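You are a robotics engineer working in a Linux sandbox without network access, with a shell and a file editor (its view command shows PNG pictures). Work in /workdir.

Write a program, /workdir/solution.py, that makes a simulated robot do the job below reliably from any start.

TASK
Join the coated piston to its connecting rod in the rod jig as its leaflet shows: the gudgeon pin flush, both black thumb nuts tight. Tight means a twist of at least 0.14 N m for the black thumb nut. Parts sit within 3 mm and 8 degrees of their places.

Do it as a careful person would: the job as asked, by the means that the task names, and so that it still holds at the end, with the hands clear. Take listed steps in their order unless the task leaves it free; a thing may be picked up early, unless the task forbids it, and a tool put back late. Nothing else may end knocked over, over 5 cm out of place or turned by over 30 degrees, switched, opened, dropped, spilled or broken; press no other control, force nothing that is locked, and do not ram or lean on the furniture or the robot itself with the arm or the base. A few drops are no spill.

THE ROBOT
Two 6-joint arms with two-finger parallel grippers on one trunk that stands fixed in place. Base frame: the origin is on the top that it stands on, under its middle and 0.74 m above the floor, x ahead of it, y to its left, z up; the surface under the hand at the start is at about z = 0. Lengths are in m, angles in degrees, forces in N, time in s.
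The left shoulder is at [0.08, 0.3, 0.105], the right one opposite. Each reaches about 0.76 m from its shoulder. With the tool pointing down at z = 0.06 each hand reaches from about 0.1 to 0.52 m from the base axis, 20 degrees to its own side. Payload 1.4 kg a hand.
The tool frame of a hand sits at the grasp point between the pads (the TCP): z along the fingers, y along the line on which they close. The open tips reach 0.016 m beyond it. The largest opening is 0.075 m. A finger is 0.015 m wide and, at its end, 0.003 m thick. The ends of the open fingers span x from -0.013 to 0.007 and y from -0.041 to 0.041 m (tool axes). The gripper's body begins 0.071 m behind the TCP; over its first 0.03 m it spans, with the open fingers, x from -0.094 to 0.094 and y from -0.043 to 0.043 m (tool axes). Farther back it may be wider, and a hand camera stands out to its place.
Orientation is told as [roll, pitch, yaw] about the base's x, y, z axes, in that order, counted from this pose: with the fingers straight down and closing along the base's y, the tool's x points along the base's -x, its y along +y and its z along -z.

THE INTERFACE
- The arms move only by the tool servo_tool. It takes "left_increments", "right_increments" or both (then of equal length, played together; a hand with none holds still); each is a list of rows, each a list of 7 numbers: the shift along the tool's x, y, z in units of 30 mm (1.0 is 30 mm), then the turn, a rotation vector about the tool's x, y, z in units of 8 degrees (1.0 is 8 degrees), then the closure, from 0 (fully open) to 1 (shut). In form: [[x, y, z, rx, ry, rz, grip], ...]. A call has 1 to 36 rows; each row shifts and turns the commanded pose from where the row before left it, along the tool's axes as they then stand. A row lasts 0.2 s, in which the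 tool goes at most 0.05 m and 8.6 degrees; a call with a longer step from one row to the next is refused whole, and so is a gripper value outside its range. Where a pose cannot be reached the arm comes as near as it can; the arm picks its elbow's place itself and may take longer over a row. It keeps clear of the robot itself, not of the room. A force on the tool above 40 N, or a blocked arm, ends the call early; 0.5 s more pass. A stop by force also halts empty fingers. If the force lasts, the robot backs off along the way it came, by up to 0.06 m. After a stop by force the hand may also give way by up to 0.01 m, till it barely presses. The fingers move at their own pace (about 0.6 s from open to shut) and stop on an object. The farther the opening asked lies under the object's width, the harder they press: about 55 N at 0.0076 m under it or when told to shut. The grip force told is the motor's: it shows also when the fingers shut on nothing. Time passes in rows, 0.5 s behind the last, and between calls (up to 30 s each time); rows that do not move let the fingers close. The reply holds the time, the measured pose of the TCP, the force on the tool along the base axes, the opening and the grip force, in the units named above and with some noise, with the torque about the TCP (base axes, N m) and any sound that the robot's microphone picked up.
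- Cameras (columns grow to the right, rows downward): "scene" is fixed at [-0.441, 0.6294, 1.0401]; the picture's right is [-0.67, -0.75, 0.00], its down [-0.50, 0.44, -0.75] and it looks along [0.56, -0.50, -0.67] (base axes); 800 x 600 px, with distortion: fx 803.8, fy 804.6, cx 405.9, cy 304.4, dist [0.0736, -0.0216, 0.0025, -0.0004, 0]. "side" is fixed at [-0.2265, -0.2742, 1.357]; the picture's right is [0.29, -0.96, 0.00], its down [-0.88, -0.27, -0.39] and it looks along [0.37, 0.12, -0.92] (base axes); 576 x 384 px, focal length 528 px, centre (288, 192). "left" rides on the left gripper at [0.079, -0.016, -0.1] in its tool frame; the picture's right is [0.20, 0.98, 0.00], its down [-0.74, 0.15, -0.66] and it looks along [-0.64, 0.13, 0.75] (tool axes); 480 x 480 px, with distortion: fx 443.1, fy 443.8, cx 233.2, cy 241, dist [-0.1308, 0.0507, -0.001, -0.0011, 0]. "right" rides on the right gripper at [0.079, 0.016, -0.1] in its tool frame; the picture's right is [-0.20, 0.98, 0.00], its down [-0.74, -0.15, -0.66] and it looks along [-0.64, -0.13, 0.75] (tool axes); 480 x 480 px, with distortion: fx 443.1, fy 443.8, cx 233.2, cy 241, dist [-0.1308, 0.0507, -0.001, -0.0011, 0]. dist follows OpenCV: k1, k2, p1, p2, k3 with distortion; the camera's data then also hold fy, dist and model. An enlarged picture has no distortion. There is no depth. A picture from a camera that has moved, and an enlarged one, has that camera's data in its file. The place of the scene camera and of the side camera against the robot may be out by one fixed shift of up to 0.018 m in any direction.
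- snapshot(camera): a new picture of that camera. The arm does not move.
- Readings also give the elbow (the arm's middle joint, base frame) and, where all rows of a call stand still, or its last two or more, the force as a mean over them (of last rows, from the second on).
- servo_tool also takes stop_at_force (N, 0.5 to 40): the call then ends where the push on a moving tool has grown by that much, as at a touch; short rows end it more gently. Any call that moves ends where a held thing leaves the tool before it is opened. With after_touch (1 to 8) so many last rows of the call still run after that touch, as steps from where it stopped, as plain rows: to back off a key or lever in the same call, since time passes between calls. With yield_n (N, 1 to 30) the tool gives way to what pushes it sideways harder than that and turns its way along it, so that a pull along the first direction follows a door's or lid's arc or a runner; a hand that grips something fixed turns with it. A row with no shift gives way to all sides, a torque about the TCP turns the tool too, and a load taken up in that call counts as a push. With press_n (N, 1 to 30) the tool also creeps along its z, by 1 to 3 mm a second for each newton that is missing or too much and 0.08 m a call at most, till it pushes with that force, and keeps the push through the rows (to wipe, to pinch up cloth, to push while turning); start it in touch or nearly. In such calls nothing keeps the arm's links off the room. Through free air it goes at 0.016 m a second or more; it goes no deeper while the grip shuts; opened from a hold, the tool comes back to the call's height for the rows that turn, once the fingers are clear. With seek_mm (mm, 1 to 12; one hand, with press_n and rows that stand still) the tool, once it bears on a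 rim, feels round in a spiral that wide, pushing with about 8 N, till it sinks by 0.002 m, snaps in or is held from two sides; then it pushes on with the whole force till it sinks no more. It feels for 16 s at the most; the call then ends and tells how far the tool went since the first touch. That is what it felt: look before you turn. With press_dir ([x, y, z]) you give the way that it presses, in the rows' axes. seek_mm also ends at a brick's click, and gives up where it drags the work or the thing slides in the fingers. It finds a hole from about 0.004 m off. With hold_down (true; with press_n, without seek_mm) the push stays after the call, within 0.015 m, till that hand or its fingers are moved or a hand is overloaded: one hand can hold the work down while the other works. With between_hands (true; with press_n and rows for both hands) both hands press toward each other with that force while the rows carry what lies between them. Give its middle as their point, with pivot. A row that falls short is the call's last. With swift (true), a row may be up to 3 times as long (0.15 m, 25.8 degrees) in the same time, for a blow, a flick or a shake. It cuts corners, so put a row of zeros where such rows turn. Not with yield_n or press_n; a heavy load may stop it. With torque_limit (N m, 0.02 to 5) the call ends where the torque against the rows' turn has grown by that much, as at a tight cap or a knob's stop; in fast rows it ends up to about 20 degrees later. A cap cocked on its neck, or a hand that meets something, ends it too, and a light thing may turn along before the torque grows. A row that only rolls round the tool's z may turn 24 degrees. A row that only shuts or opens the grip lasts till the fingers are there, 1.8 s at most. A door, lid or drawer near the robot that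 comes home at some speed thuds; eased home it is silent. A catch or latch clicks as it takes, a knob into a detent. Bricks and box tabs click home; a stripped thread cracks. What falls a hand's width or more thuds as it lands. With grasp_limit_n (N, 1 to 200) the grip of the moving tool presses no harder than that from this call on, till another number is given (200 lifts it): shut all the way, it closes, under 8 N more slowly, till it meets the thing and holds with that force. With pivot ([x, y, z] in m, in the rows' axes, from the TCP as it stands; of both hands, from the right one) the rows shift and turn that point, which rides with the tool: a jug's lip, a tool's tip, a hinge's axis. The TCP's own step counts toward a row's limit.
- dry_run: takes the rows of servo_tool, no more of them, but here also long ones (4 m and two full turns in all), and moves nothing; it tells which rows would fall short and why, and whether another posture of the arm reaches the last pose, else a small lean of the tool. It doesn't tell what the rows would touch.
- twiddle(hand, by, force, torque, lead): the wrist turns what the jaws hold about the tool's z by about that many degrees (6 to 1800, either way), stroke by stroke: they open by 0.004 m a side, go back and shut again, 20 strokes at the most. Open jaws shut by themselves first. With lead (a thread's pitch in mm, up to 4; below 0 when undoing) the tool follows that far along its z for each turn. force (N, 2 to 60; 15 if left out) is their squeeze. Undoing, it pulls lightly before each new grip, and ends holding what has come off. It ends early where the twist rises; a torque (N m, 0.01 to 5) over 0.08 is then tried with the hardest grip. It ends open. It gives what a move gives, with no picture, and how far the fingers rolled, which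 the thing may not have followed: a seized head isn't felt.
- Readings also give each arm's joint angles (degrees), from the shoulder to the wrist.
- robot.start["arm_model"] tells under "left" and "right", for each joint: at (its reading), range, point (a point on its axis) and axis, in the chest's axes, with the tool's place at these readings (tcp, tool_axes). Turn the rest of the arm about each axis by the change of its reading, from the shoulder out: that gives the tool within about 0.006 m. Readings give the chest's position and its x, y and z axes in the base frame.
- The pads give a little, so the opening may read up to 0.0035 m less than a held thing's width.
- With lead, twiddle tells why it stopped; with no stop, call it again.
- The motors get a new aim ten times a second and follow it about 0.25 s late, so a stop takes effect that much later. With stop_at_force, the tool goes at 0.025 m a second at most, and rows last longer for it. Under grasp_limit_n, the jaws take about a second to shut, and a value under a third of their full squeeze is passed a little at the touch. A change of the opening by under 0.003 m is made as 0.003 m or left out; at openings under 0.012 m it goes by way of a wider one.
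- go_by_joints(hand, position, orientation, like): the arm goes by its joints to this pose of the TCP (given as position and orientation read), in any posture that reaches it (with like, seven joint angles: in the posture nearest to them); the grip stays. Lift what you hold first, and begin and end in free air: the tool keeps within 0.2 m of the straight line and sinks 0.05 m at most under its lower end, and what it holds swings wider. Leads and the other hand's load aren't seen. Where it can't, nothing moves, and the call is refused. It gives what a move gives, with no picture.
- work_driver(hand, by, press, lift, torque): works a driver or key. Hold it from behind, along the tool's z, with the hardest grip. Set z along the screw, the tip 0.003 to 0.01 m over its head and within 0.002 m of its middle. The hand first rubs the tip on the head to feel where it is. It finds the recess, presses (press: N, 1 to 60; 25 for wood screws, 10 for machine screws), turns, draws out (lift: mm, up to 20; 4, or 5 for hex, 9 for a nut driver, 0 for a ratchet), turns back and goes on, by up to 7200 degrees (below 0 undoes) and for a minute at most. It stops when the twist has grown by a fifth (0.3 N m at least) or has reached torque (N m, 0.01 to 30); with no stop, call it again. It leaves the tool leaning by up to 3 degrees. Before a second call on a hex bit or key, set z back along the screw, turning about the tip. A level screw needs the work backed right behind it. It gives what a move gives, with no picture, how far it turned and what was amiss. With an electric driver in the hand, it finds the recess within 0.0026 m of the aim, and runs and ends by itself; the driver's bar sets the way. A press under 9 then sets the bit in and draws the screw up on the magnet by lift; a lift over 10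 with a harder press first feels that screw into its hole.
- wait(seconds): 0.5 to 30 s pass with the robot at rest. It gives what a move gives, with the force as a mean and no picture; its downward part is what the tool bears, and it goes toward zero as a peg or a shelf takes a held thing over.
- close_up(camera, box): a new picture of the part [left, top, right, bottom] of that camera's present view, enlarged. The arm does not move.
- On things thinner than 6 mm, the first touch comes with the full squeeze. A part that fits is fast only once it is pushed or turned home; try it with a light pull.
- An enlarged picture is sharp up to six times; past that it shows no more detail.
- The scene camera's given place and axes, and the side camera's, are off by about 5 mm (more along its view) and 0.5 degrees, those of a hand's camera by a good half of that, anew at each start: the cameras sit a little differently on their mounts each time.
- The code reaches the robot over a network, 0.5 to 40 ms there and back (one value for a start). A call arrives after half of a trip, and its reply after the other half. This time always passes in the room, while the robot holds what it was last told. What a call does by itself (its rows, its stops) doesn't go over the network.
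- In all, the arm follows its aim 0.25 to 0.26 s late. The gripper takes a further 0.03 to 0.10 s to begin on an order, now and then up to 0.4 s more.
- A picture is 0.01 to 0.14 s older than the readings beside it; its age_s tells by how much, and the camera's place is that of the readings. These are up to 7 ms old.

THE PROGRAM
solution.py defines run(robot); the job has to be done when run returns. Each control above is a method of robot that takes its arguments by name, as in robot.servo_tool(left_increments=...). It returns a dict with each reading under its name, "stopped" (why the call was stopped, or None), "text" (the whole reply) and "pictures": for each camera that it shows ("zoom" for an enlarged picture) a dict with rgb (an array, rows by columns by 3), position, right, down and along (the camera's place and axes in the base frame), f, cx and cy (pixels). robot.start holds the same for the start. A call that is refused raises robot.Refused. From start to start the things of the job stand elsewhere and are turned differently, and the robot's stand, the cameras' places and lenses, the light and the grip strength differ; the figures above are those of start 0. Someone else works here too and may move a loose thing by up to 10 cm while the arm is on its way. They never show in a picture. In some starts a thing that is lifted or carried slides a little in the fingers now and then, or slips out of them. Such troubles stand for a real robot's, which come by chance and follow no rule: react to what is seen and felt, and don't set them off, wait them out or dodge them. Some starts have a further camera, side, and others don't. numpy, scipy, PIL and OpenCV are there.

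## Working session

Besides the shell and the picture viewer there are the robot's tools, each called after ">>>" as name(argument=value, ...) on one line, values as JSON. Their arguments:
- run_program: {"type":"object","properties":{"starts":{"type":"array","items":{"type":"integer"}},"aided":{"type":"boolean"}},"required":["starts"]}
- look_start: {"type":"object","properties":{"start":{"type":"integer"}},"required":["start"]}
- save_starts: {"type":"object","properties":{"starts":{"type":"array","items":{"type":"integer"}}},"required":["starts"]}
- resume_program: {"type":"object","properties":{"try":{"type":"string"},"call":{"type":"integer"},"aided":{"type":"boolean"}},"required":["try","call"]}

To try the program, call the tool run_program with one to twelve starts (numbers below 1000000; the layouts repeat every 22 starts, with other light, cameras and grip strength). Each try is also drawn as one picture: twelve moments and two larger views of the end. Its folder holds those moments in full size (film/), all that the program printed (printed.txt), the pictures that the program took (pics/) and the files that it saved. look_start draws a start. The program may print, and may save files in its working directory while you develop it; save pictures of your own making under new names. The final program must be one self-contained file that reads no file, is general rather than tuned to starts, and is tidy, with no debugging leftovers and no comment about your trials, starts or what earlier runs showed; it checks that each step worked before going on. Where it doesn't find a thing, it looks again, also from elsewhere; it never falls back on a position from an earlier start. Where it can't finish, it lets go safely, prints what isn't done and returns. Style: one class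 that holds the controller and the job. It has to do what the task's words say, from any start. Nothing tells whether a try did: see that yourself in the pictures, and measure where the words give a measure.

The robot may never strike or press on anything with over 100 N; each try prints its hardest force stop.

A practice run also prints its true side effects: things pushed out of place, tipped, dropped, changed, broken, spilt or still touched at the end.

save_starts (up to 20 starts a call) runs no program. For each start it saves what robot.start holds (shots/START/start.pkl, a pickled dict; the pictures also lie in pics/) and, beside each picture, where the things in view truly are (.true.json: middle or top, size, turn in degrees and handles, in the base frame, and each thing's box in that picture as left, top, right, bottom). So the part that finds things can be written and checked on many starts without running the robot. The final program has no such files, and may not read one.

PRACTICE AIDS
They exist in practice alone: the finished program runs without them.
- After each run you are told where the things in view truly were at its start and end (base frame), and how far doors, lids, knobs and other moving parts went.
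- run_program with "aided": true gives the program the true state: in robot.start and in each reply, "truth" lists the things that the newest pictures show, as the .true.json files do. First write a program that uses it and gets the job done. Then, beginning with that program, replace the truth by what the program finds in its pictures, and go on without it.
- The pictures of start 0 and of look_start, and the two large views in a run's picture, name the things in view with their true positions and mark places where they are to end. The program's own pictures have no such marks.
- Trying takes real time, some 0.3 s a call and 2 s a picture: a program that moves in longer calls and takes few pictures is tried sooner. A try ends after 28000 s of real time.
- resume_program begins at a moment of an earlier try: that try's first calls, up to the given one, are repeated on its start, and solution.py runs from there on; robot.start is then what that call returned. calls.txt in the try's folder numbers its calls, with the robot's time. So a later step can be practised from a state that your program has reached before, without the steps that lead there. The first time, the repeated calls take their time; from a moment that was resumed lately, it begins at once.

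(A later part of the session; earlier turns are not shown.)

```bash
cd /workdir && sed -n 330,690p solution.py
```

```text
# A finger's sections in the tool's axes: z, back x, front x, inner y, outer y at the back, outer y at the front.
# Its end and its inner face touch a little farther out than they show.
SEEN_FINGER = [(15.3, -6.4, 4.2, 0.0, 3.0, 3.0), (2.3, -20.1, 4.9, 0.5, 3.9, 4.9), (-12.9, -32.3, 5.6, 1.1, 5.5, 6.9),
               (-38.0, -52.5, 6.7, 2.0, 12.8, 16.0), (-56.8, -70.0, 7.6, 2.7, 23.8, 23.8),
               (-63.9, -88.0, 7.9, 2.9, 23.8, 23.8)]
FINGER = [(16.0, -9.7, 5.3, 0.0, 3.0, 3.0),
          *((z, back, max(front, 5.3), 0.0, *outer) for z, back, front, _, *outer in SEEN_FINGER[1:])]


def finger(side, table):
    sections = [[(back, side * inner, z), (front, side * inner, z), (front, side * front_y, z), (back, side * back_y, z)]
                for z, back, front, inner, back_y, front_y in table]
    return mesh(sweep(np.array(sections), [(0, 0), (1, 0), (1, 1), (0, 1)]))


FINGERS, SEEN_FINGERS = ({side: finger(side, table) for side in (-1, 1)} for table in (FINGER, SEEN_FINGER))
PALM = mesh(block(-94, 6, -42, 42, -84, -64), block(-94, -40, -25, 25, -102, -84))
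CAMERA_BODY = {hand: mesh(block(68, 101, side * 16 - 15, side * 16 + 15, -122, -89), block(-15, 70, -12, 12, -130, -108))
               for hand, side in zip(HANDS, (-1, 1))}
TIP_CORNERS = np.array([(x, y, FINGER[0][0]) for x in FINGER[0][1:3] for y in (-10, 10)]) * MM
HAND_CORNERS = {hand: np.r_[PALM.points, CAMERA_BODY[hand].points, TIP_CORNERS] for hand in HANDS}
LINKS = [mesh(tube(0, 42, 0, 70, sides=12), block(-25, 55, -45, 45, 70, 140)),
         mesh(block(-30, 30, -42, 42, -30, 295)),
         mesh(prism([(-35, -30), (25, -35), (85, 35), (275, 35), (275, 88), (35, 88), (-35, 20)], -40, 40)),
         mesh(block(-30, 106, -33, 33, -33, 33), block(42, 106, -33, 33, 33, 85)),
         mesh(tube(0, 31, -30, 84, axis='x', sides=12))]


def hand_bodies(tool, opening, fingers=FINGERS):
    return [(fingers[side], tool @ frame((0, side * opening / 2, 0))) for side in (-1, 1)] + [(PALM, tool)]


def arm_bodies(hand, base, joints, opening):
    frames = link_frames(base, joints)
    return list(zip(LINKS, frames)) + [(CAMERA_BODY[hand], frames[-1])] + hand_bodies(frames[-1], opening)


MAST = mesh(tube(0, 52, 0, 65, sides=16), tube(0, 40, 65, 130, sides=12),
            hull([(x - 0.35 * z, y, z + 100) for x in (-25, 25) for y in (-25, 25) for z in (0, 600)]))
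BASE_PLATE = mesh(block(-37, 37, -100, 100, 0, 5))
LINK_POINTS = {k: surface_points(LINKS[k], 22 * MM) for k in (1, 2, 3, 4)}
LINK_POINTS[1] = LINK_POINTS[1][LINK_POINTS[1][:, 2] > 0.06]


def cloud(shape, spacing):
    if spacing not in shape.clouds:
        shape.clouds[spacing] = surface_points(shape, spacing)
    return shape.clouds[spacing]


def body_points(bodies, spacing):
    """Surface points of (mesh, pose) bodies; large meshes get them farther apart."""
    return np.concatenate([carry(pose, cloud(shape, max(spacing, min(shape.radius / 50, 12 * MM))))
                           for shape, pose in bodies])


def distance_field(points, limit, margin=0.0):
    """A function that tells how far any points are from a margin round these, divided by a caution, up to a limit."""
    tree = cKDTree(points, balanced_tree=False)

    @cache
    def cells_near(reach):
        low, near = points.min(0) - 2.5 * reach, np.zeros((np.ptp(points, axis=0) / reach).astype(int) + 6, bool)
        near[tuple(((points - low) / reach).astype(int).T)] = True
        return low, maximum_filter(near, 3)

    def distances(others, caution=1):
        reach = caution * limit + margin
        low, near = cells_near(reach)
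        cells = np.moveaxis(((others - low) / reach).astype(int), -1, 0)
        close, found = near.ravel()[np.ravel_multi_index(cells, near.shape, mode='clip')], np.full(others.shape[:-1], reach)
        found[close] = np.minimum(tree.query(others[close], distance_upper_bound=reach)[0], reach)
        return (found - margin) / caution

    return distances


# ---------------------------------------------------------------- the things of the job

PLATE, CUP_FLOOR, BORE, ROD_LENGTH, CAP_BLOCK = 8.4, 2.25, 29.35, 73.35, 15.7
STUD, STUD_LENGTH, PIN_END = 28.0, 29.3, 24.3


def jig_mesh():
    solids = [block(-74.35, 74.35, -59.45, 59.45, 0, PLATE), tube(29.4, 33.9, PLATE, PLATE + 3.1, sides=48)]
    for a in (1, -1):
        solids.append(block(a * 37.8, a * 48.75, -13.35, 13.35, PLATE, PLATE + 93.75))
        for b in (1, -1):
            lip = [(8.45, 76.2), (13.35, 76.2), (13.35, 94.15), (10.75, 94.15), (8.45, 90.1)]
            solids += [prism([(b * y, PLATE + z) for y, z in lip], a * 33.05, a * 37.8, 'x'),
                       tube(2, 4.9, PLATE, PLATE + 2, at=(a * 62.85, b * 47.85, 0), sides=16)]
    return mesh(*solids)


def piston_mesh():
    profile = [(0, 0), *((25.8, z) for z in (0, 18.25, 20.5, 38.45, 41.15, 45.7)), (23.8, 45.7), (21, 40), (21, 8), (0, 8)]
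    points, faces = lathe(profile, sides=48)
    flat = np.isin(np.arange(len(points)) % len(profile), (3, 4))
    points[flat, 1] = np.clip(points[flat, 1], -23.85 * MM, 23.85 * MM)
    solids = [(points, faces)]
    solids += [tube(24.8, 25.82, *groove, sides=48) for groove in ((6.4, 7.8), (11.2, 12.35), (15.45, 17.15))]
    for a in (1, -1):
        solids += [block(-12.7, 12.7, a * 8.25, a * 19.8, 8, 40.45),
                   tube(0, 8.4, a * 8.2, a * 23.9, axis='y', at=(0, 0, BORE))]
    return mesh(*solids)


def rod_mesh():
    solids = [tube(8.55, 11.6, -7.65, 7.65, axis='y'), prism([(-5.75, 9.9), (5.75, 9.9), (11, 52.5), (-11, 52.5)], -1, 1),
              tube(16.65, 23, -7.85, 7.85, axis='y', at=(0, 0, ROD_LENGTH), arc=(180, 360))]
    for a in (1, -1):
        solids += [prism([(a * 6.75, 8.4), (a * 12.05, 52.5), (a * 9.05, 52.5), (a * 3.85, 9.4)], -5.65, 5.65),
                   block(a * 17.45, a * 36.65, -7.7, 7.7, ROD_LENGTH - 21.4, ROD_LENGTH - 0.05),
                   tube(0, 2.5, ROD_LENGTH - 1, ROD_LENGTH + STUD_LENGTH, at=(a * STUD, 0, 0), sides=16)]
    return mesh(*solids)


def cap_mesh():
    solids = [tube(16.85, 22.3, -7.9, 7.9, axis='y', arc=(0, 180))]
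    for a in (1, -1):
        solids += [block(a * 20.5, a * 36.9, -7.75, 7.75, 0.05, CAP_BLOCK),
                   tube(0, 3.05, 1, CAP_BLOCK + 0.05, at=(a * STUD, 0, 0), sides=16)]
    return mesh(*solids)


def flanged(inner, outer, rim, inside, outside):
    return [(inner, -outside), (rim, -outside), (rim, -inside), (outer, -inside),
            (outer, inside), (rim, inside), (rim, outside), (inner, outside)]


JIG = jig_mesh()
POSTS = mesh(block(33, 50, -14, 14, 0, 104), block(-50, -33, -14, 14, 0, 104))
SHAPES = dict(
    cup=mesh(lathe([(0, 0), (29, 0), (29, 13.75), (26.55, 13.75), (26.55, CUP_FLOOR), (0, CUP_FLOOR)], sides=48)),
    piston=piston_mesh(),
    rod=rod_mesh(),
    pin=mesh(lathe([(4.6, -PIN_END), (6.85, -PIN_END), (8, -22.8), (8, 22.8), (6.85, PIN_END), (4.6, PIN_END)], axis='y'),
             gloss=2.5),
    shell=mesh(lathe(flanged(13.8, 16.45, 19.5, 8.4, 10.4), axis='y', arc=(180, 360))),
    spool=mesh(lathe(flanged(0, 13.6, 16.05, 11.1, 15.25), axis='y')),
    cap=cap_mesh(),
    nut=mesh(lathe([(2.8, 0), (5.05, 0), (5.05, 8.65), (9.95, 8.65), (9.95, 18.55), (9.1, 19.6), (2.8, 19.6)])))

UPRIGHT, OVERTURNED, ON_FACE = np.eye(4), turned(EY, 180), turned(EX, 90)
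ON_EDGE, ON_SKIRT = turned(EY, 65), [ON_FACE @ turned(EZ, roll) for roll in range(0, 180, 30)]
FLAT, LEANING = np.array([0.01, 0.01, 0.01, 0.03, 0.03, 0.2]), np.array([0.01, 0.01, 0.01, 0.2, 0.2, 0.2])

# The turns that leave a part the same.
TWO_WAYS = np.array([UPRIGHT, turned(EZ, 180)])
ROUND_Z = np.array([turned(EZ, angle) for angle in range(0, 360, 15)])
ROUND_Y = np.array([way @ turned(EY, angle) for way in TWO_WAYS for angle in range(0, 360, 10)])

# For each kind of part: its colour, its symmetry, the turns that it usually and rarely lies in, how flat it lies, its
# weight and the squeeze that it is held with (N), its play when in place, and where it can be held: a point (mm), the
# fingers' line and the width.
KINDS = dict(
    cup=Record(colour='red', alike=ROUND_Z, rests=[UPRIGHT], rare=[OVERTURNED, ON_FACE], slack=FLAT, weight=0.1, squeeze=10,
               play=spread((0.3, 0.3, 0.2), (0.15, 0.15, 1)), grips=[((0, 0, 12), EY, 58.5)]),
    piston=Record(colour='grey', alike=TWO_WAYS, rests=[UPRIGHT], rare=[OVERTURNED, *ON_SKIRT], slack=FLAT, weight=1.2,
                  squeeze=50, play=spread((0.8, 0.8, 0.3), (0.2, 0.2, 3)),
                  grips=[((0, 0, 41.6), (x, 1, 0), 51.5) for x in (-0.42, -0.33, 0.33, 0.42)]),
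    rod=Record(colour='grey', alike=TWO_WAYS, rests=[ON_FACE], rare=[ON_EDGE], slack=FLAT, weight=2.1, squeeze=50,
               play=spread((0.7, 0.9, 0.4), (1, 0.6, 1.5)),
               grips=[((0, 0, z), EX, 23) for z in (30, 36, 41.5)] + [((0, 0, 91), EX, 61.5)]),
    pin=Record(colour='white', alike=ROUND_Y, rests=[UPRIGHT], rare=[ON_FACE], slack=LEANING, weight=0.5, squeeze=40,
               play=spread((0.8, 1.5, 0.4), (0.6, 1, 2)), grips=[((0, 18, 0), EX, 16)]),
    shell=Record(colour='copper', alike=TWO_WAYS, rests=[UPRIGHT, OVERTURNED], rare=[ON_FACE], slack=LEANING, weight=0.1,
                 squeeze=14, play=spread((0.6, 1.2, 0.5), (1.5, 3, 2)),
                 grips=[((x, 0, z), EY, 21) for x, z in ((0, -18), (9, -15), (15.5, -7))]),
    spool=Record(colour='white', alike=ROUND_Y, rests=[UPRIGHT], rare=[ON_FACE], slack=LEANING, weight=0.3, squeeze=14,
                 play=spread((0.6, 1.3, 0.5), (1.5, 1, 2)), grips=[((0, 0, 0), EY, 30.5)]),
    cap=Record(colour='grey', alike=TWO_WAYS, rests=[UPRIGHT], rare=[OVERTURNED, ON_FACE], slack=FLAT, weight=1.1,
               squeeze=35, play=spread((0.7, 1.2, 0.5), (1.5, 0.8, 1.5)),
               grips=[((x, 0, z), EY, 16) for x, z in ((0, 21), (28, 11))]),
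    nut=Record(colour='black', alike=ROUND_Z, rests=[UPRIGHT], rare=[OVERTURNED, ON_FACE], slack=LEANING, weight=0.1,
               squeeze=20, play=spread((0.8, 1.2, 0.7), (1.5, 1.5, 1)), grips=[((0, 0, 14), EY, 20)]))
# Poorer grips, for moving a part on the table when it is hemmed in or has fallen over.
SPARE_GRIPS = dict(cup=[((0, 0, 4), EY, 58.5)], rod=[((24, 0, 67), EY, 15.5)], pin=[((0, 0, 0), EY, 49)],
                   piston=[((0, 0, z), rest[0, :3], 51.5) for z in (5, 30, 41.6) for rest in ON_SKIRT],
                   shell=[((0, 9.4, -0.5), EX, 39)], spool=[((0, 13, 0), EX, 32)],
                   cap=[((0, 7.9, 18.0), EZ, 6.3)], nut=[((0, 0, 9.8), EZ, 19.6)])
# How many degrees from a rest, and if need be how many mm above the table, a part may be let go.
LEANS = dict(cup=14, piston=20, rod=14, pin=20, shell=20, spool=20, cap=26, nut=13)
FALLS = dict(shell=(0, 8), cap=(0, 6))
PARTS = ('cup', 'piston', 'rod', 'shell', 'shell', 'spool', 'cap', 'pin', 'nut', 'nut')


def gate(mate, contact, lead, millimetres, degrees):
    return Record(mate=mate, contact=contact * MM, lead=lead * MM, fit=spread(millimetres, degrees))


def step(name, kind, place, run, gates, drop=1, ways=(EZ,), back=BACK_OFF):
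    return [Record(name=name, kind=kind, place=place, way=way, run=run * MM, drop=drop * MM, back=back,
                   gates=[Record(point=-each.lead * way @ place[:3, :3], **vars(each)) for each in gates]) for way in ways]


def above(height, aside=0):
    return frame((aside * MM, 0, height * MM))


# The leaflet's steps, each with its ways. A part's place is given in the jig's axes. It comes in along a way (the run,
# mm) and is let go the drop (mm) short of its place. At a gate, so many mm short of its place, it meets a close fit with
# a mate: there a point that leads it by so many mm has to be lined up within so many mm and degrees, in the jig's axes.
CUP_SEAT = PLATE + 0.4
SMALL_END = CUP_SEAT + CUP_FLOOR + BORE
BIG_END = SMALL_END + ROD_LENGTH
STUD_GATE = gate('rod', STUD_LENGTH - CAP_BLOCK, 0, (0.4, 0.4, 0.8), (2, 2, 6))
STEPS = [step('cup', 'cup', above(CUP_SEAT), 101, [gate('jig', 2.7, 0, (0.4, 0.4, 0.8), (0.8, 0.8, 6))], 0.3),
         step('piston', 'piston', above(CUP_SEAT + CUP_FLOOR), 99, [gate('cup', 11.5, 0, (0.5, 0.5, 0.8), 0.9)]),
         step('rod', 'rod', above(SMALL_END), 50,
              [gate('piston', 22.7, 11, (1.2, 0.4, 0.8), 1.1), gate('jig', 10.3, -52, (0.4, 0.7, 0.8), 0.8),
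               gate('piston', 3.3, 11, (2.5, 0.35, 0.8), (1, 1.5, 2))]),
         step('gudgeon pin', 'pin', above(SMALL_END), 65,
              [gate('piston', 48.2, PIN_END, (0.6, 1, 0.6), (0.9, 6, 0.9))], 20, (EY, -EY)),
         step('lower shell', 'shell', above(BIG_END - 0.5), 56, [gate('rod', 10.8, 10, (1, 0.3, 0.8), (1, 1.5, 0.7))]),
         step('journal', 'spool', above(BIG_END - 1), 52, [gate('lower shell', 8.8, 0, (1, 0.35, 0.8), (0.9, 6, 0.9))]),
         step('upper shell', 'shell', above(BIG_END - 0.4) @ OVERTURNED, 38,
              [gate('journal', 8, 0, (1, 0.35, 0.8), (1, 1.5, 0.9))], 4),
         step('cap', 'cap', above(BIG_END), 42,
              [gate('rod', STUD_LENGTH, 0, (0.35, 0.35, 0.8), (0.8, 0.6, 0.5)),
               gate('upper shell', 8.7, 0, (0.8, 0.35, 0.8), (1.2, 1, 1))], 4),
         step('near nut', 'nut', above(BIG_END + CAP_BLOCK, -STUD), 23, [STUD_GATE], 7, back=6 * MM),
         step('far nut', 'nut', above(BIG_END + CAP_BLOCK, STUD), 23, [STUD_GATE], 7, back=6 * MM)]

# The mates that tell only where they are, and whose turn they share. The bearing's parts are centred on the rod before
# they are let go, so that their plays don't add up.
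GUIDES = dict(cup='jig', shell='rod', spool='rod')
CENTRING = Record(mate='rod', contact=0, point=np.zeros(3), fit=spread((2, 0.25, 2), (2, 6, 2)))
PUSH_GATE = Record(mate='piston', point=np.zeros(3), fit=spread((1, 0.4, 1), (0.8, 2, 3)))
FLUSH, NEARLY_FLUSH, PUSH_OPENING = 0.7 * MM, 5.5 * MM, 13 * MM
CIRCLE = np.array([turned(EY, angle)[:3, 0] for angle in range(0, 360, 9)])
SHOVE, HARDEST_SHOVE = 2, 10
NUT_OPENING, OVER_NUT, THREAD_START = 30 * MM, 18 * MM, 5 * MM
NUT_SQUEEZE, STROKES, TIGHT = 35, 40, 0.25
ATTEMPTS, LEGS = 9, 5
HOVER, ENTERED = 1.5 * MM, 1.2 * MM
NUDGES = [np.array(signs) * size for size in (1.5, 3)
          for signs in ((0, 0, 0), (0, 0, 0), (1, 1, 1), (-1, -1, -1), (1, -1, -1), (-1, 1, 1))]


def on_table(shape, turn, spot=(0, 0), height=0.0):
    """The pose of a shape that lies in some turn with its middle over a spot."""
    middle = carry(turn, shape.middle)
    return frame((spot[0] - middle[0], spot[1] - middle[1], height - carry(turn, shape.points)[:, 2].min())) @ turn


def nearest_up(kind, rests, pose):
    """Of the directions of a part that point up in some rests, the one that does so most nearly in a pose."""
    ups = np.concatenate([(rest @ KINDS[kind].alike)[:, 2, :3] for rest in rests]) @ pose[:3, :3].T
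    return ups[np.argmax(ups[:, 2])]


def lies_as_usual(kind, pose):
    return nearest_up(kind, KINDS[kind].rests, pose)[2] > 0.8


def tipped(kind, pose, rests, most):
    """A part's pose on the table, tipped toward the nearest of some rests by some degrees at most."""
    shape, up = SHAPES[kind], nearest_up(kind, rests, pose)
    turn = turned(np.cross(up, EZ) / (np.hypot(*up[:2]) + 1e-9), min(angle_between(up, EZ), most))
    return on_table(shape, turn @ frame(axes=pose[:3, :3]), carry(pose, shape.middle), carry(pose, shape.points)[:, 2].min())


def release_pose(kind, pose, former):
    """How a part that lay in a former pose is let go so that it tips into a pose. A shell rolls off its tip."""
    if kind == 'shell' and pose[2, 2] > 0.9 and former[2, 2] < -0.9:
        return on_table(SHAPES[kind], frame(axes=pose[:3, :3]) @ turned(EY, 98), pose[:2, 3])
    return tipped(kind, pose, [former], LEANS[kind])


def pinch_width(shape, tool, width):
    """The opening at which the fingers, opened round a width, meet a shape, with 1.5 mm to spare round them."""
    x, y, z = carry(inverse(tool), cloud(shape, 2 * MM)).T
    depth, back, front, _, _, outer = (np.array(FINGER)[::-1] * MM).T
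    inside = np.min([x - np.interp(z, depth, back), np.interp(z, depth, front) - x, depth[-1] - z,
                     width / 2 + 2 * PICK_GAP + np.interp(z, depth, outer) - np.abs(y)], axis=0)
    return 2 * np.abs(y[inside > -1.5 * MM]).max() if z.min() > -0.055 else np.inf


@cache
def grasps(kind, spare=False):
    """The ways to hold a kind of part: the tool's poses in its axes, the widths and how good each hold is."""
    found, tried = [], set()
    grips = [(*grip, 0) for grip in KINDS[kind].grips] + [(*grip, 4) for grip in SPARE_GRIPS.get(kind, []) * spare]
    for (point, line, width, penalty), side in product(grips, (1, -1)):
        y = side * unit(np.array(line, float))
        z = -EY if y[2] else -EZ
        level = frame(np.array(point) * MM, np.c_[np.cross(y, z), y, z])
        for tilt in range(0, 360, 5):
            centred = level @ turned(EY, tilt)
            alike = [tuple(each.ravel()) for each in (KINDS[kind].alike @ centred).round(4)]
            if alike[0] in tried:
                continue
            tried.update(alike)
            for bite, back in product((2.3, 3.8, 5.3, 7.3, 11), (0, 2.5)):
                tool = centred @ frame((back * MM, 0, (bite - FINGER[0][0]) * MM))
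                pinch = pinch_width(SHAPES[kind], tool, width * MM)
                if pinch < (width + 3) * MM:
                    merit = np.interp(bite, (2, 5, 11), (2, 6, 7)) + 0.05 * back * (bite - 4) - penalty
                    found.append((tool, pinch, merit))
    return Record(**dict(zip(('tools', 'widths', 'merits'), map(np.array, zip(*found)))))


def nut_grasp(tilt):
    """The tool's pose in a nut's axes, with the fingers on all of its knurl and tilted about the line between them."""
    return frame((0, 0, 14 * MM), DOWN) @ turned(EY, tilt) @ frame((4 * MM, 0, (6 - FINGER[0][0]) * MM))


NUT_TILTS = np.arange(-25, 26, 5)
NUT_GRASPS = Record(tools=np.array([nut_grasp(tilt) for tilt in NUT_TILTS]), widths=np.full(len(NUT_TILTS), 20 * MM),
                    merits=6 - np.abs(NUT_TILTS) / 10)


def setting_grasps(kind):
    return NUT_GRASPS if kind == 'nut' else grasps(kind)


@cache
def pushes():
    """The ways in which the fingertips can stand against the pin's end, astride its hole, in the form of grasps."""
    tips, found = body_points(hand_bodies(np.eye(4), PUSH_OPENING)[:2], MM), []
    for slant, side in product(range(0, 75, 5), (90, -90)):
        tool = turned(EX, 90 + slant) @ turned(EZ, side)
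        _, y, z = carry(tool, tips).T
        touching = frame((0, PIN_END * MM - y.min(), -z[y < y.min() + 0.3 * MM].mean()))
        found.append((touching @ tool, PUSH_OPENING, 6 - slant / 30))
    return Record(**dict(zip(('tools', 'widths', 'merits'), map(np.array, zip(*found)))))


# What else stands on the bench: the leaflet and the tray, and in the jig's axes the trolley, the wall and other work.
SLOPE = unit(np.array([147, 0, 258]))
LEAFLET = mesh(prism([(0, 0), (147, 258), (149, 258), (2, 0)], -206, 206))
LEAFLET_ROOM = mesh(prism([(-8, 0), (139, 262), (155, 262), (8, 0)], -213, 213))
TRAY_HEIGHT = 7
TRAY = mesh(block(-35.2, 35.2, -100.6, 100.6, 0, TRAY_HEIGHT))
FURNITURE = mesh(block(-400, 380, -700, -345, -20, 155), block(-60, 90, -530, -450, 0, 205),
                 block(-450, -310, -560, -420, 0, 420), block(370, 380, -600, 750, 0, 600),
                 block(-130, 175, 345, 600, 0, 50), prism([(175, 0), (370, 0), (323, 260)], 350, 750))
LEAFLET_ZONE = mesh(prism([(175, 0), (370, 0), (323, 260)], -350, 350))
WORK_AREA = mesh(block(-280, 290, -345, 335, 0, 45))


# ---------------------------------------------------------------- pictures

EDGE_CONTRAST = 0.025
EDGE_ERROR = 0.5 * MM
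LEAST_SCORE = 0.45
NEAREST = 0.01


def make_view(picture):
    """A picture as a pinhole view: its colours, their log for edges, its lens and its camera's pose."""
    rgb = np.ascontiguousarray(picture['rgb'])
    focal = np.array([picture['f'], picture.get('fy', picture['f'])], float)
    centre = np.array([picture['cx'], picture['cy']], float) - 0.5
    if picture.get('dist') is not None:
        lens = np.array([[focal[0], 0, centre[0]], [0, focal[1], centre[1]], [0, 0, 1]])
        maps = cv2.initUndistortRectifyMap(lens, np.array(picture['dist'], float), None, lens, rgb.shape[1::-1],
                                           cv2.CV_32FC1)
        rgb = cv2.remap(rgb, *maps, cv2.INTER_CUBIC, borderMode=cv2.BORDER_REPLICATE)
```

```bash
cd /workdir && sed -n 690,1130p solution.py
```

```text
        rgb = cv2.remap(rgb, *maps, cv2.INTER_CUBIC, borderMode=cv2.BORDER_REPLICATE)
    axes = Rotation.from_matrix(np.array([picture['right'], picture['down'], picture['along']], float).T)
    tones = cv2.GaussianBlur(np.log(rgb.astype(np.float32) + 25), (0, 0), 0.8)
    return Record(rgb=rgb, tones=tones, focal=focal, centre=centre, size=np.array(rgb.shape[1::-1]),
                  pose=frame(picture['position'], axes.as_matrix()), screens=[], responses={})


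def pixels(view, camera_points):
    return camera_points[..., :2] / np.maximum(camera_points[..., 2:], 1e-3) * view.focal + view.centre


def project(view, points):
    return pixels(view, carry(inverse(view.pose), points))


def ray_at_height(view, pixel, height):
    ray = view.pose[:3, :3] @ np.r_[(np.asarray(pixel) - view.centre) / view.focal, 1]
    return view.pose[:3, 3] + ray * (height - view.pose[2, 3]) / ray[2]


def front_triangles(view, bodies):
    """The triangles of (mesh, pose) bodies that face the camera, in its axes."""
    found = [np.zeros((0, 3, 3))]
    for shape, pose in bodies:
        local = inverse(view.pose) @ pose
        corners = carry(local, shape.points)[shape.faces]
        facing = np.sum(shape.normals @ local[:3, :3].T * corners[:, 0], axis=1) < 0
        found.append(corners[facing & (corners[:, :, 2].max(1) > NEAREST)])
    return np.concatenate(found)


def hidden(view, camera_points, triangles, margin=0.5 * MM):
    """Tells for each point whether a triangle lies on its line of sight, more than a margin before it."""
    if not len(camera_points):
        return np.zeros(0, bool)
    spots, corners = pixels(view, camera_points), pixels(view, triangles)
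    triangles = triangles[(corners.max(1) >= spots.min(0)).all(1) & (corners.min(1) <= spots.max(0)).all(1)]
    triangles = triangles[np.abs(np.linalg.det(triangles)) > 1e-14]
    shrunk = camera_points - margin * unit(camera_points)
    a, b, c = (np.linalg.inv(triangles).transpose(2, 0, 1).astype(np.float32) @ shrunk.T.astype(np.float32))
    return ((a >= 0) & (b >= 0) & (c >= 0) & (a + b + c > 1)).any(0)


def edge_samples(view, shape, pose, spacing, triangles):
    """Points on the visible creases and outlines of a mesh (its own axes), with the edges' directions."""
    local = inverse(view.pose) @ pose
    points = carry(local, shape.points)
    facing = np.sum(shape.normals @ local[:3, :3].T * points[shape.faces[:, 0]], axis=1) < 0
    one, other = facing[shape.sides].T
    edges = shape.edges[((one != other) | (shape.crease & one)) & (points[shape.edges, 2].min(1) > 0.02)]
    ends = pixels(view, points[edges])
    reach = np.cumsum(np.r_[0, np.linalg.norm(ends[:, 1] - ends[:, 0], axis=1)])
    marks = np.arange(spacing / 2, reach[-1], spacing)
    index = np.searchsorted(reach, marks) - 1
    share = ((marks - reach[index]) / (reach[index + 1] - reach[index]))[:, None]
    edges = edges[index]
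    samples = shape.points[edges[:, 0]] * (1 - share) + shape.points[edges[:, 1]] * share
    seen = carry(local, samples)
    spots = pixels(view, seen)
    keep = ((spots > 3) & (spots < view.size - 4)).all(1)
    keep[keep] = ~hidden(view, seen[keep], triangles)
    edges = edges[keep]
    return Record(points=samples[keep], along=unit(shape.points[edges[:, 1]] - shape.points[edges[:, 0]]),
                  edges=edges, share=share[keep])


def visible_edges(view, bodies, screens, spacing):
    """Edge points and directions of some bodies in the room's axes; screens only hide them."""
    triangles = front_triangles(view, list(bodies) + list(screens) + view.screens)
    points, along = [], []
    for shape, pose in bodies:
        samples = edge_samples(view, shape, pose, spacing, triangles)
        points.append(carry(pose, samples.points))
        along.append(samples.along @ pose[:3, :3].T)
    return np.concatenate(points), np.concatenate(along)


def edge_pixels(view, points, along):
    spots = project(view, points)
    tangents = unit(project(view, points + 1e-4 * along) - spots)
    return spots, tangents[:, ::-1] * [1, -1]


def edge_strength(across, along):
    """From 0 to 1: how clearly the tones change across a line and not along it."""
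    power = np.maximum(across - 2 * along, 0)
    return power / (power + EDGE_CONTRAST ** 2)


def nearby_edges(view, spots, normals, reach):
    """Scans across each model edge; gives the offsets of the picture's edges there and their strengths."""
    steps = np.arange(-reach - 2, reach + 3, dtype=float)
    tangents = normals[:, ::-1] * [-1, 1]
    lines = []
    for side in (-1.5, 0, 1.5):
        where = (spots + side * tangents)[:, None] + steps[:, None] * normals[:, None]
        lines.append(cv2.remap(view.tones, where.astype(np.float32), None, cv2.INTER_LINEAR,
                               borderMode=cv2.BORDER_REPLICATE))
    mean = sum(lines) / 3
    across = np.sum((mean[:, 2:] - mean[:, :-2]) ** 2, axis=2) / 4
    along = np.sum((lines[2] - lines[0])[:, 1:-1] ** 2, axis=2) / 9
    slope = np.sqrt(across)
    before, here, after = slope[:, :-2], slope[:, 1:-1], slope[:, 2:]
    peak = (here >= before) & (here > after)
    offsets = steps[2:-2] + 0.5 * (after - before) / np.maximum(2 * here - before - after, 1e-6) * peak
    return offsets, edge_strength(across, along)[:, 1:-1] * peak * (here / (here + 3 * EDGE_CONTRAST) + 1) / 2


def match_edges(offsets, strengths, moved, width):
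    """Picks for each model edge the best edge of the picture near where it now lies."""
    closeness = strengths / (1 + ((offsets - moved[:, None]) / width) ** 2) ** 2
    best = np.argmax(closeness, axis=1)
    rows = np.arange(len(best))
    return offsets[rows, best] - moved, closeness[rows, best]


def edge_jacobian(view, pivot, points, normals):
    """How far edge points move across their edges, in pixels, for a twist in the pivot's axes."""
    seen = carry(inverse(view.pose), points)
    scaled = normals * view.focal / seen[:, 2:]
    pull = np.c_[scaled, -np.sum(scaled * seen[:, :2], axis=1) / seen[:, 2]] @ view.pose[:3, :3].T @ pivot[:3, :3]
    return np.c_[pull, np.cross(carry(inverse(pivot), points), pull)]


def fit(views, bodies, screens, pivot, slack, reaches=(12, 6, 3), start=np.eye(4), spacing=5):
    """Moves bodies as one till their edges lie on the pictures' edges.

    The slack tells how far they may be from where they are given, as a twist in the pivot's axes.
    The result holds the move, the share of the edges that were found and the twist's covariance."""
    twist = pose_twist(inverse(pivot) @ start @ pivot)
    prior = np.diag(1 / np.square(slack)) if np.ndim(slack) == 1 else np.linalg.inv(slack)
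    information, found = prior, np.zeros(0)
    for reach in reaches:
        move = pivot @ twist_pose(twist) @ inverse(pivot)
        scans = []
        for view in views:
            points, along = visible_edges(view, [(shape, move @ pose) for shape, pose in bodies], screens, spacing)
            if len(points):
                spots, normals = edge_pixels(view, points, along)
                scans.append((*nearby_edges(view, spots, normals, reach),
                              edge_jacobian(view, move @ pivot, points, normals)))
        if not scans:
            break
        offsets, strengths, jacobian = (np.concatenate(each) for each in zip(*scans))
        step = np.zeros(6)
        for width in np.geomspace(reach * 0.7, max(reach * 0.3, 1.2), 5):
            gaps, weights = match_edges(offsets, strengths, jacobian @ step, width)
            weighted = jacobian.T * weights / (0.7 * width) ** 2
            information = weighted @ jacobian + prior
            step += np.linalg.solve(information, weighted @ gaps - prior @ (twist + step))
        found = match_edges(offsets, strengths, jacobian @ step, 2.5)[1]
        twist = pose_twist(twist_pose(twist) @ twist_pose(step))
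    return Record(move=pivot @ twist_pose(twist) @ inverse(pivot), twist=twist, count=len(found),
                  score=found.sum() / (len(found) + 5), covariance=np.linalg.inv(information))


def responses(view, shrink):
    """Edge strengths in eight directions, on a picture shrunk by a factor."""
    if shrink not in view.responses:
        tones = cv2.resize(view.tones, None, fx=1 / shrink, fy=1 / shrink, interpolation=cv2.INTER_AREA)
        dx, dy = (cv2.Sobel(tones, -1, *order, scale=1 / 8) for order in ((1, 0), (0, 1)))
        xx, xy, yy = (np.sum(each, axis=2) / shrink for each in (dx * dx, dx * dy, dy * dy))
        maps = []
        for angle in np.arange(8) * np.pi / 8:
            across = xx * np.cos(angle) ** 2 + xy * np.sin(2 * angle) + yy * np.sin(angle) ** 2
            strength = edge_strength(across, xx + yy - across).astype(np.float32)
            maps.append(cv2.GaussianBlur(strength, (0, 0), 0.7))
        view.responses[shrink] = maps
    return view.responses[shrink]


def best_shift(view, bodies, screens, reach, shrink=2):
    """Slides the bodies' edges over the picture; gives the best shift in pixels and its score."""
    points, along = visible_edges(view, bodies, screens, 3 * shrink)
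    if len(points) < 8:
        return np.zeros(2), 0.0
    spots, normals = edge_pixels(view, points, along)
    reach = int(reach / shrink) + 1
    maps = [np.pad(each, reach + 1) for each in responses(view, shrink)]
    directions = np.round(np.arctan2(normals[:, 1], normals[:, 0]) * 8 / np.pi).astype(int) % 8
    total = np.zeros((2 * reach + 1, 2 * reach + 1), np.float32)
    for (u, v), direction in zip(np.round((spots + 0.5) / shrink + 0.5).astype(int), directions):
        total += maps[direction][v:v + 2 * reach + 1, u:u + 2 * reach + 1]
    v, u = np.unravel_index(np.argmax(total), total.shape)
    return (np.array([u, v]) - reach) * shrink, total[v, u] / (len(points) + 5)


def sideways(view, point, shift):
    """The move square to the line of sight that shifts a point by so many pixels."""
    depth = carry(inverse(view.pose), point)[2]
    return frame(view.pose[:3, :2] @ (shift / view.focal * depth))


# ---------------------------------------------------------------- colours

def ramp(values, low, high):
    return np.clip((values - low) / (high - low), 0, 1)


def hues(view):
    """Red and blue against green, and brightness, all as logs."""
    tones = np.log(cv2.GaussianBlur(view.rgb.astype(np.float32), (0, 0), 1.0) + 8)
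    return np.stack([tones[..., 0] - tones[..., 1], tones[..., 2] - tones[..., 1], tones.mean(2)], axis=2)


def wood_hue(view):
    """The hue of the table: the commonest warm one in a picture."""
    found = hues(view)[::3, ::3].reshape(-1, 3)
    warmth = found[:, 0] - found[:, 1]
    found = found[(warmth > 0.28) & (warmth < 0.9)]
    return np.median(found, axis=0) if len(found) > 500 else np.array([0.2, -0.3, 4.6])


def colour_maps(view, wood):
    """For each named colour, how much each pixel looks like it, from 0 to 1."""
    red, blue, light = np.moveaxis(hues(view) - wood, 2, 0).astype(np.float32)
    green = ramp(-red, 0.33, 0.45) * ramp(-blue, -0.6, -0.45)
    coolness = (0.9 * blue - 1.2 * red) * ramp(-blue, -0.75, -0.6) * (1 - green)
    grey = ramp(coolness, 0.14, 0.28)
    return dict(green=green, grey=grey, white=grey * ramp(light, -0.15, 0.3),
                black=ramp(-light, 0.15, 0.5) * ramp(coolness, 0.05, 0.16),
                red=ramp(red, 0.35, 0.6) * ramp(blue, -0.05, 0.1), copper=ramp(red, 0.1, 0.25) * ramp(-blue, 0, 0.12))


def part_in_front(triangle):
    """The corners of that part of a triangle, given in a camera's axes, which lies in front of the lens."""
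    corners = []
    for start, end in zip(triangle, np.roll(triangle, -1, axis=0)):
        if start[2] > NEAREST:
            corners.append(start)
        if (start[2] > NEAREST) != (end[2] > NEAREST):
            corners.append(start + (end - start) * (NEAREST - start[2]) / (end[2] - start[2]))
    return np.array(corners)


def silhouette(view, bodies, grow=0):
    mask = np.zeros(view.size[::-1], np.uint8)
    triangles = front_triangles(view, bodies)
    whole = triangles[:, :, 2].min(1) > NEAREST
    for corners in [*pixels(view, triangles[whole]), *(pixels(view, part_in_front(each)) for each in triangles[~whole])]:
        cv2.fillConvexPoly(mask, np.round(corners * 16).astype(np.int32), 1, shift=4)
    return widened(mask, grow)


def tones_at(view, points):
    """How light a view is at some points of the room."""
    spots = project(view, points.reshape(-1, 3)).reshape(*points.shape[:2], 2).astype(np.float32)
    return cv2.remap(view.tones, spots, None, cv2.INTER_LINEAR, borderMode=cv2.BORDER_REPLICATE).mean(2)


def widened(mask, grow):
    if grow < 1:
        return mask > 0
    return cv2.distanceTransform((mask == 0).astype(np.uint8), cv2.DIST_L2, 3) <= grow


def pixels_per_metre(view, point):
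    return view.focal[0] / max(carry(inverse(view.pose), point)[2], 0.02)


def blob_spots(view, likeness, size, height, count):
    """The spots on the table where a colour is densest over about a given size."""
    density = cv2.GaussianBlur(likeness, (0, 0), size * pixels_per_metre(view, ray_at_height(view, view.size / 2, 0)) / 3)
    spots = []
    for _ in range(count):
        _, best, _, pixel = cv2.minMaxLoc(density)
        if best < 0.1:
            break
        spots.append(ray_at_height(view, pixel, height))
        cv2.circle(density, pixel, int(size * pixels_per_metre(view, spots[-1])), 0, -1)
    return spots


# ---------------------------------------------------------------- finding things

def search(view, shape, poses, screens, slack, reach, keep=3):
    """Slides a shape over a picture in each of some poses and fits the likeliest; gives fits, best first."""
    slid = []
    for pose in poses:
        middle = carry(pose, shape.middle)
        scale = pixels_per_metre(view, middle)
        shrink = int(np.clip(shape.radius * scale / 30 + 0.7, 1, 4))
        shift, score = best_shift(view, [(shape, pose)], screens, min(reach * scale, 160), shrink)
        slid.append((score, sideways(view, middle, shift) @ pose, shrink))
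    fits = []
    for _, pose, shrink in sorted(slid, key=lambda each: -each[0])[:keep]:
        reaches = (5 * shrink, 4 * shrink, 2 + shrink, 3)
        result = fit([view], [(shape, pose)], screens, frame(carry(pose, shape.middle)), slack, reaches, spacing=2 + shrink)
        result.pose = result.move @ pose
        fits.append(result)
    return sorted(fits, key=lambda each: -each.score)


def imagined_view(eye, point, size):
    """The view that a camera would have of what lies round a point."""
    return Record(pose=frame(eye, axes_along(point - eye)), focal=np.full(2, 480 * np.linalg.norm(point - eye) / size),
                  centre=np.full(2, 240), size=np.full(2, 480), screens=[])


def blur(view, bodies, screens, point, limit=LEANING):
    """The covariance that even the best fit of some bodies to a view is left with, as their meshes are not exact."""
    scale, sight = pixels_per_metre(view, point), point - view.pose[:3, 3]
    points, along = visible_edges(view, bodies, screens, 3 * MM * scale)
    radius, gloss = max((shape.radius, shape.gloss) for shape, _ in bodies)
    effects = edge_jacobian(view, frame(point), points, edge_pixels(view, points, along)[1]) / (gloss * EDGE_ERROR * scale)
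    depth = np.r_[sight, 0, 0, 0] * (0.15 if radius >= JIG.radius else 0.4) * gloss * MM / radius
    return np.linalg.inv(effects.T @ effects + np.diag(1 / limit ** 2)) + np.outer(depth, depth)


def locate(view, shape, pose, screens, prior, slack, rng):
    """Fits a shape whose pose has a covariance, starting from as many guesses as some slack calls for."""
    pivot = frame(carry(pose, shape.middle))
    scale = pixels_per_metre(view, pivot[:3, 3])
    shift, turn = slack[:3].max(), np.linalg.norm(slack[3:]) * shape.radius
    starts = [np.eye(4)]
    if max(shift, turn) * scale > 3:
        twists = [np.zeros(6), *rng.multivariate_normal(np.zeros(6), prior, int(min(turn * scale, 40)))]
        poses = [pivot @ twist_pose(twist) @ inverse(pivot) @ pose for twist in twists]
        starts += [each.pose @ inverse(pose) for each in search(view, shape, poses, screens, 2 * slack, 3 * shift, 4)[:2]]
    fits = [fit([view], [(shape, pose)], screens, pivot, prior, (7, 4, 3), start, 4) for start in starts]
    return max(fits, key=lambda each: each.score - 0.002 * each.twist @ np.linalg.solve(prior, each.twist))


def colour_match(view, likeness, shape, pose, known):
    """Of a shape in a view: the share that shows, how much it has a colour, and how much its surroundings have."""
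    inside = silhouette(view, [(shape, pose)])
    around = widened(inside, 5 * MM * pixels_per_metre(view, carry(pose, shape.middle))) & ~widened(inside, 1.5)
    spots = project(view, carry(pose, shape.points))
    framed = ((spots > 0) & (spots < view.size)).all(1).mean()
    shown = inside & ~known
    return (framed * shown.sum() / (inside.sum() + 1), likeness[shown].sum() / (shown.sum() + 1),
            likeness[around & ~known].sum() / (around.sum() + 1))


def lying_poses(kind, rests, spot):
    """The poses, unlike each other, that a part can have at a spot of the table."""
    poses = []
    for rest in rests:
        spins = np.isclose((rest @ KINDS[kind].alike @ inverse(rest))[:, 2, 2], 1).sum()
        poses += [on_table(SHAPES[kind], turned(EZ, yaw) @ rest, spot) for yaw in range(0, 360 // spins, 15)]
    return poses


def lowered(eye, shape, pose, floor=0.0):
    """Slides a part along the line from an eye till it touches a floor."""
    ray = carry(pose, shape.middle) - eye
    return frame(ray / ray[2] * (floor - carry(pose, shape.points)[:, 2].min())) @ pose


def quest_for(kind, manner):
    """How a kind of part is sought: as it usually lies, or in any turn, at a first look or again. Gives the turns and
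    their slack, and the score and the share of the part that have to show."""
    score, shown = dict(usual=(0.5, 0.7), thorough=(0.5, 0.9), again=(LEAST_SCORE, 0.7))[manner]
    if manner == 'usual':
        return Record(rests=KINDS[kind].rests, slack=KINDS[kind].slack, score=score, shown=shown)
    return Record(rests=KINDS[kind].rests + KINDS[kind].rare, slack=LEANING, score=score, shown=shown)


def part_fit(view, kind, poses, slack, reach, keep):
    """The best fit of a kind of part to a prepared view, with how much of it shows and how its colour agrees.

    Between the usual and the rare turns, the one wins that accounts for more edges and sinks less into the table."""
    shape, likeness, bests = SHAPES[kind], view.colours[KINDS[kind].colour], []
    for usual in (True, False):
        fits = search(view, shape, [pose for pose in poses if lies_as_usual(kind, pose) == usual], [], slack, reach, keep)
        for result in fits:
            result.shown, result.colour, result.around = colour_match(view, likeness, shape, result.pose, view.known)
            result.merit = result.score * np.sqrt(result.shown) * (result.colour - result.around + 0.3) * (0.8 + 0.2 * usual)
            result.sunk = max(0, -carry(result.pose, shape.points)[:, 2].min()) / 0.01
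        bests += sorted(fits, key=lambda each: each.merit)[-1:]
    return max(bests, key=lambda each: each.merit * each.count * (1 - 0.28 / max(each.score, 0.3)) / (1 + each.sunk ** 2))


def standing_out(view, scale):
    """How much each pixel differs in brightness from those about 15 mm round it."""
    light = cv2.resize(view.rgb.mean(2).astype(np.uint8), None, fx=500 / scale, fy=500 / scale, interpolation=cv2.INTER_AREA)
    usual = cv2.resize(cv2.medianBlur(light, 17), view.rgb.shape[1::-1])
    differs = ramp(np.abs(hues(view)[..., 2] - np.log(usual + 8.0)), 0.06, 0.16).astype(np.float32)
    return cv2.morphologyEx(differs, cv2.MORPH_CLOSE, np.ones((int(scale * 4 * MM) | 1,) * 2))


# ---------------------------------------------------------------- the job

class Trouble(Exception):
    """A step did not work."""


class PistonJob:
    def __init__(self, robot):
        self.robot, self.mishaps = robot, (Trouble, robot.Refused, ValueError)
        self.rng = np.random.default_rng(0)
        self.doubt = np.zeros((0, 0))
        self.arms = {hand: Record(slot=self.allot(ARM_DOUBT), errors=np.zeros(21), base=ARM_BASE[hand], command=None,
                                  grip=0.0, load=None, hold=None, misses=0, failures=[], sag=np.zeros(6), sides=np.zeros(6),
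                                  breaks=np.array([BREAKS, BREAKS]))
                     for hand in HANDS}
        self.jig, *self.parts = (Record(slot=self.allot([0] * 6), kind=kind, shape=shape, pose=None, place=None)
                                 for kind, shape in [('jig', JIG)] + [(kind, SHAPES[kind]) for kind in PARTS])
        self.jig.place = np.eye(4)
        for thing in [self.jig, *self.parts]:
            thing.biases = {hand: Record(slot=self.allot([1] * 6), value=np.zeros(6), sight=EZ, count=1) for hand in HANDS}
        self.placed = {'jig': self.jig}
        self.room, self.wood, self.lenses, self.hunches, self.tray_shown = {}, {}, {}, [], 0
        self.errand = None
        self.note(robot.start)
        for hand, arm in self.arms.items():
            arm.sighted = arm.read
            arm.given_mount = arm.mount = self.find_mount(hand)

    # ------------------------------------------------------------ readings and rows

    def note(self, reply):
        self.readings = reply
        for hand, arm in self.arms.items():
            arm.read = read_joints(reply, hand)
            arm.opening = reply[hand + '_grip_width']
            if arm.load:
                arm.load.pose = self.tool(hand) @ arm.hold
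        return reply

    def joints(self, hand):
        return self.arms[hand].read + self.offsets(hand)

    def offsets(self, hand):
        arm = self.arms[hand]
        return arm.errors[OFFSETS] + arm.errors[PLAY] - BACKLASH * arm.sides

    def margin(self, hand, joints):
        return joint_margin(joints - self.offsets(hand))

    def tool(self, hand):
        return forward(self.arms[hand].base, self.joints(hand))

    def anchor(self, hand):
        """Makes sure that the commanded pose, from which rows count, is known."""
        arm = self.arms[hand]
        if arm.command is None:
            aim = np.clip(arm.read + self.sag(hand, self.joints(hand)), JOINT_LOW, JOINT_HIGH)
            tool = forward(ARM_BASE[hand], aim)
            orientation = Rotation.from_matrix(tool[:3, :3] @ DOWN).as_euler('xyz', degrees=True)
            with suppress(self.robot.Refused):
```

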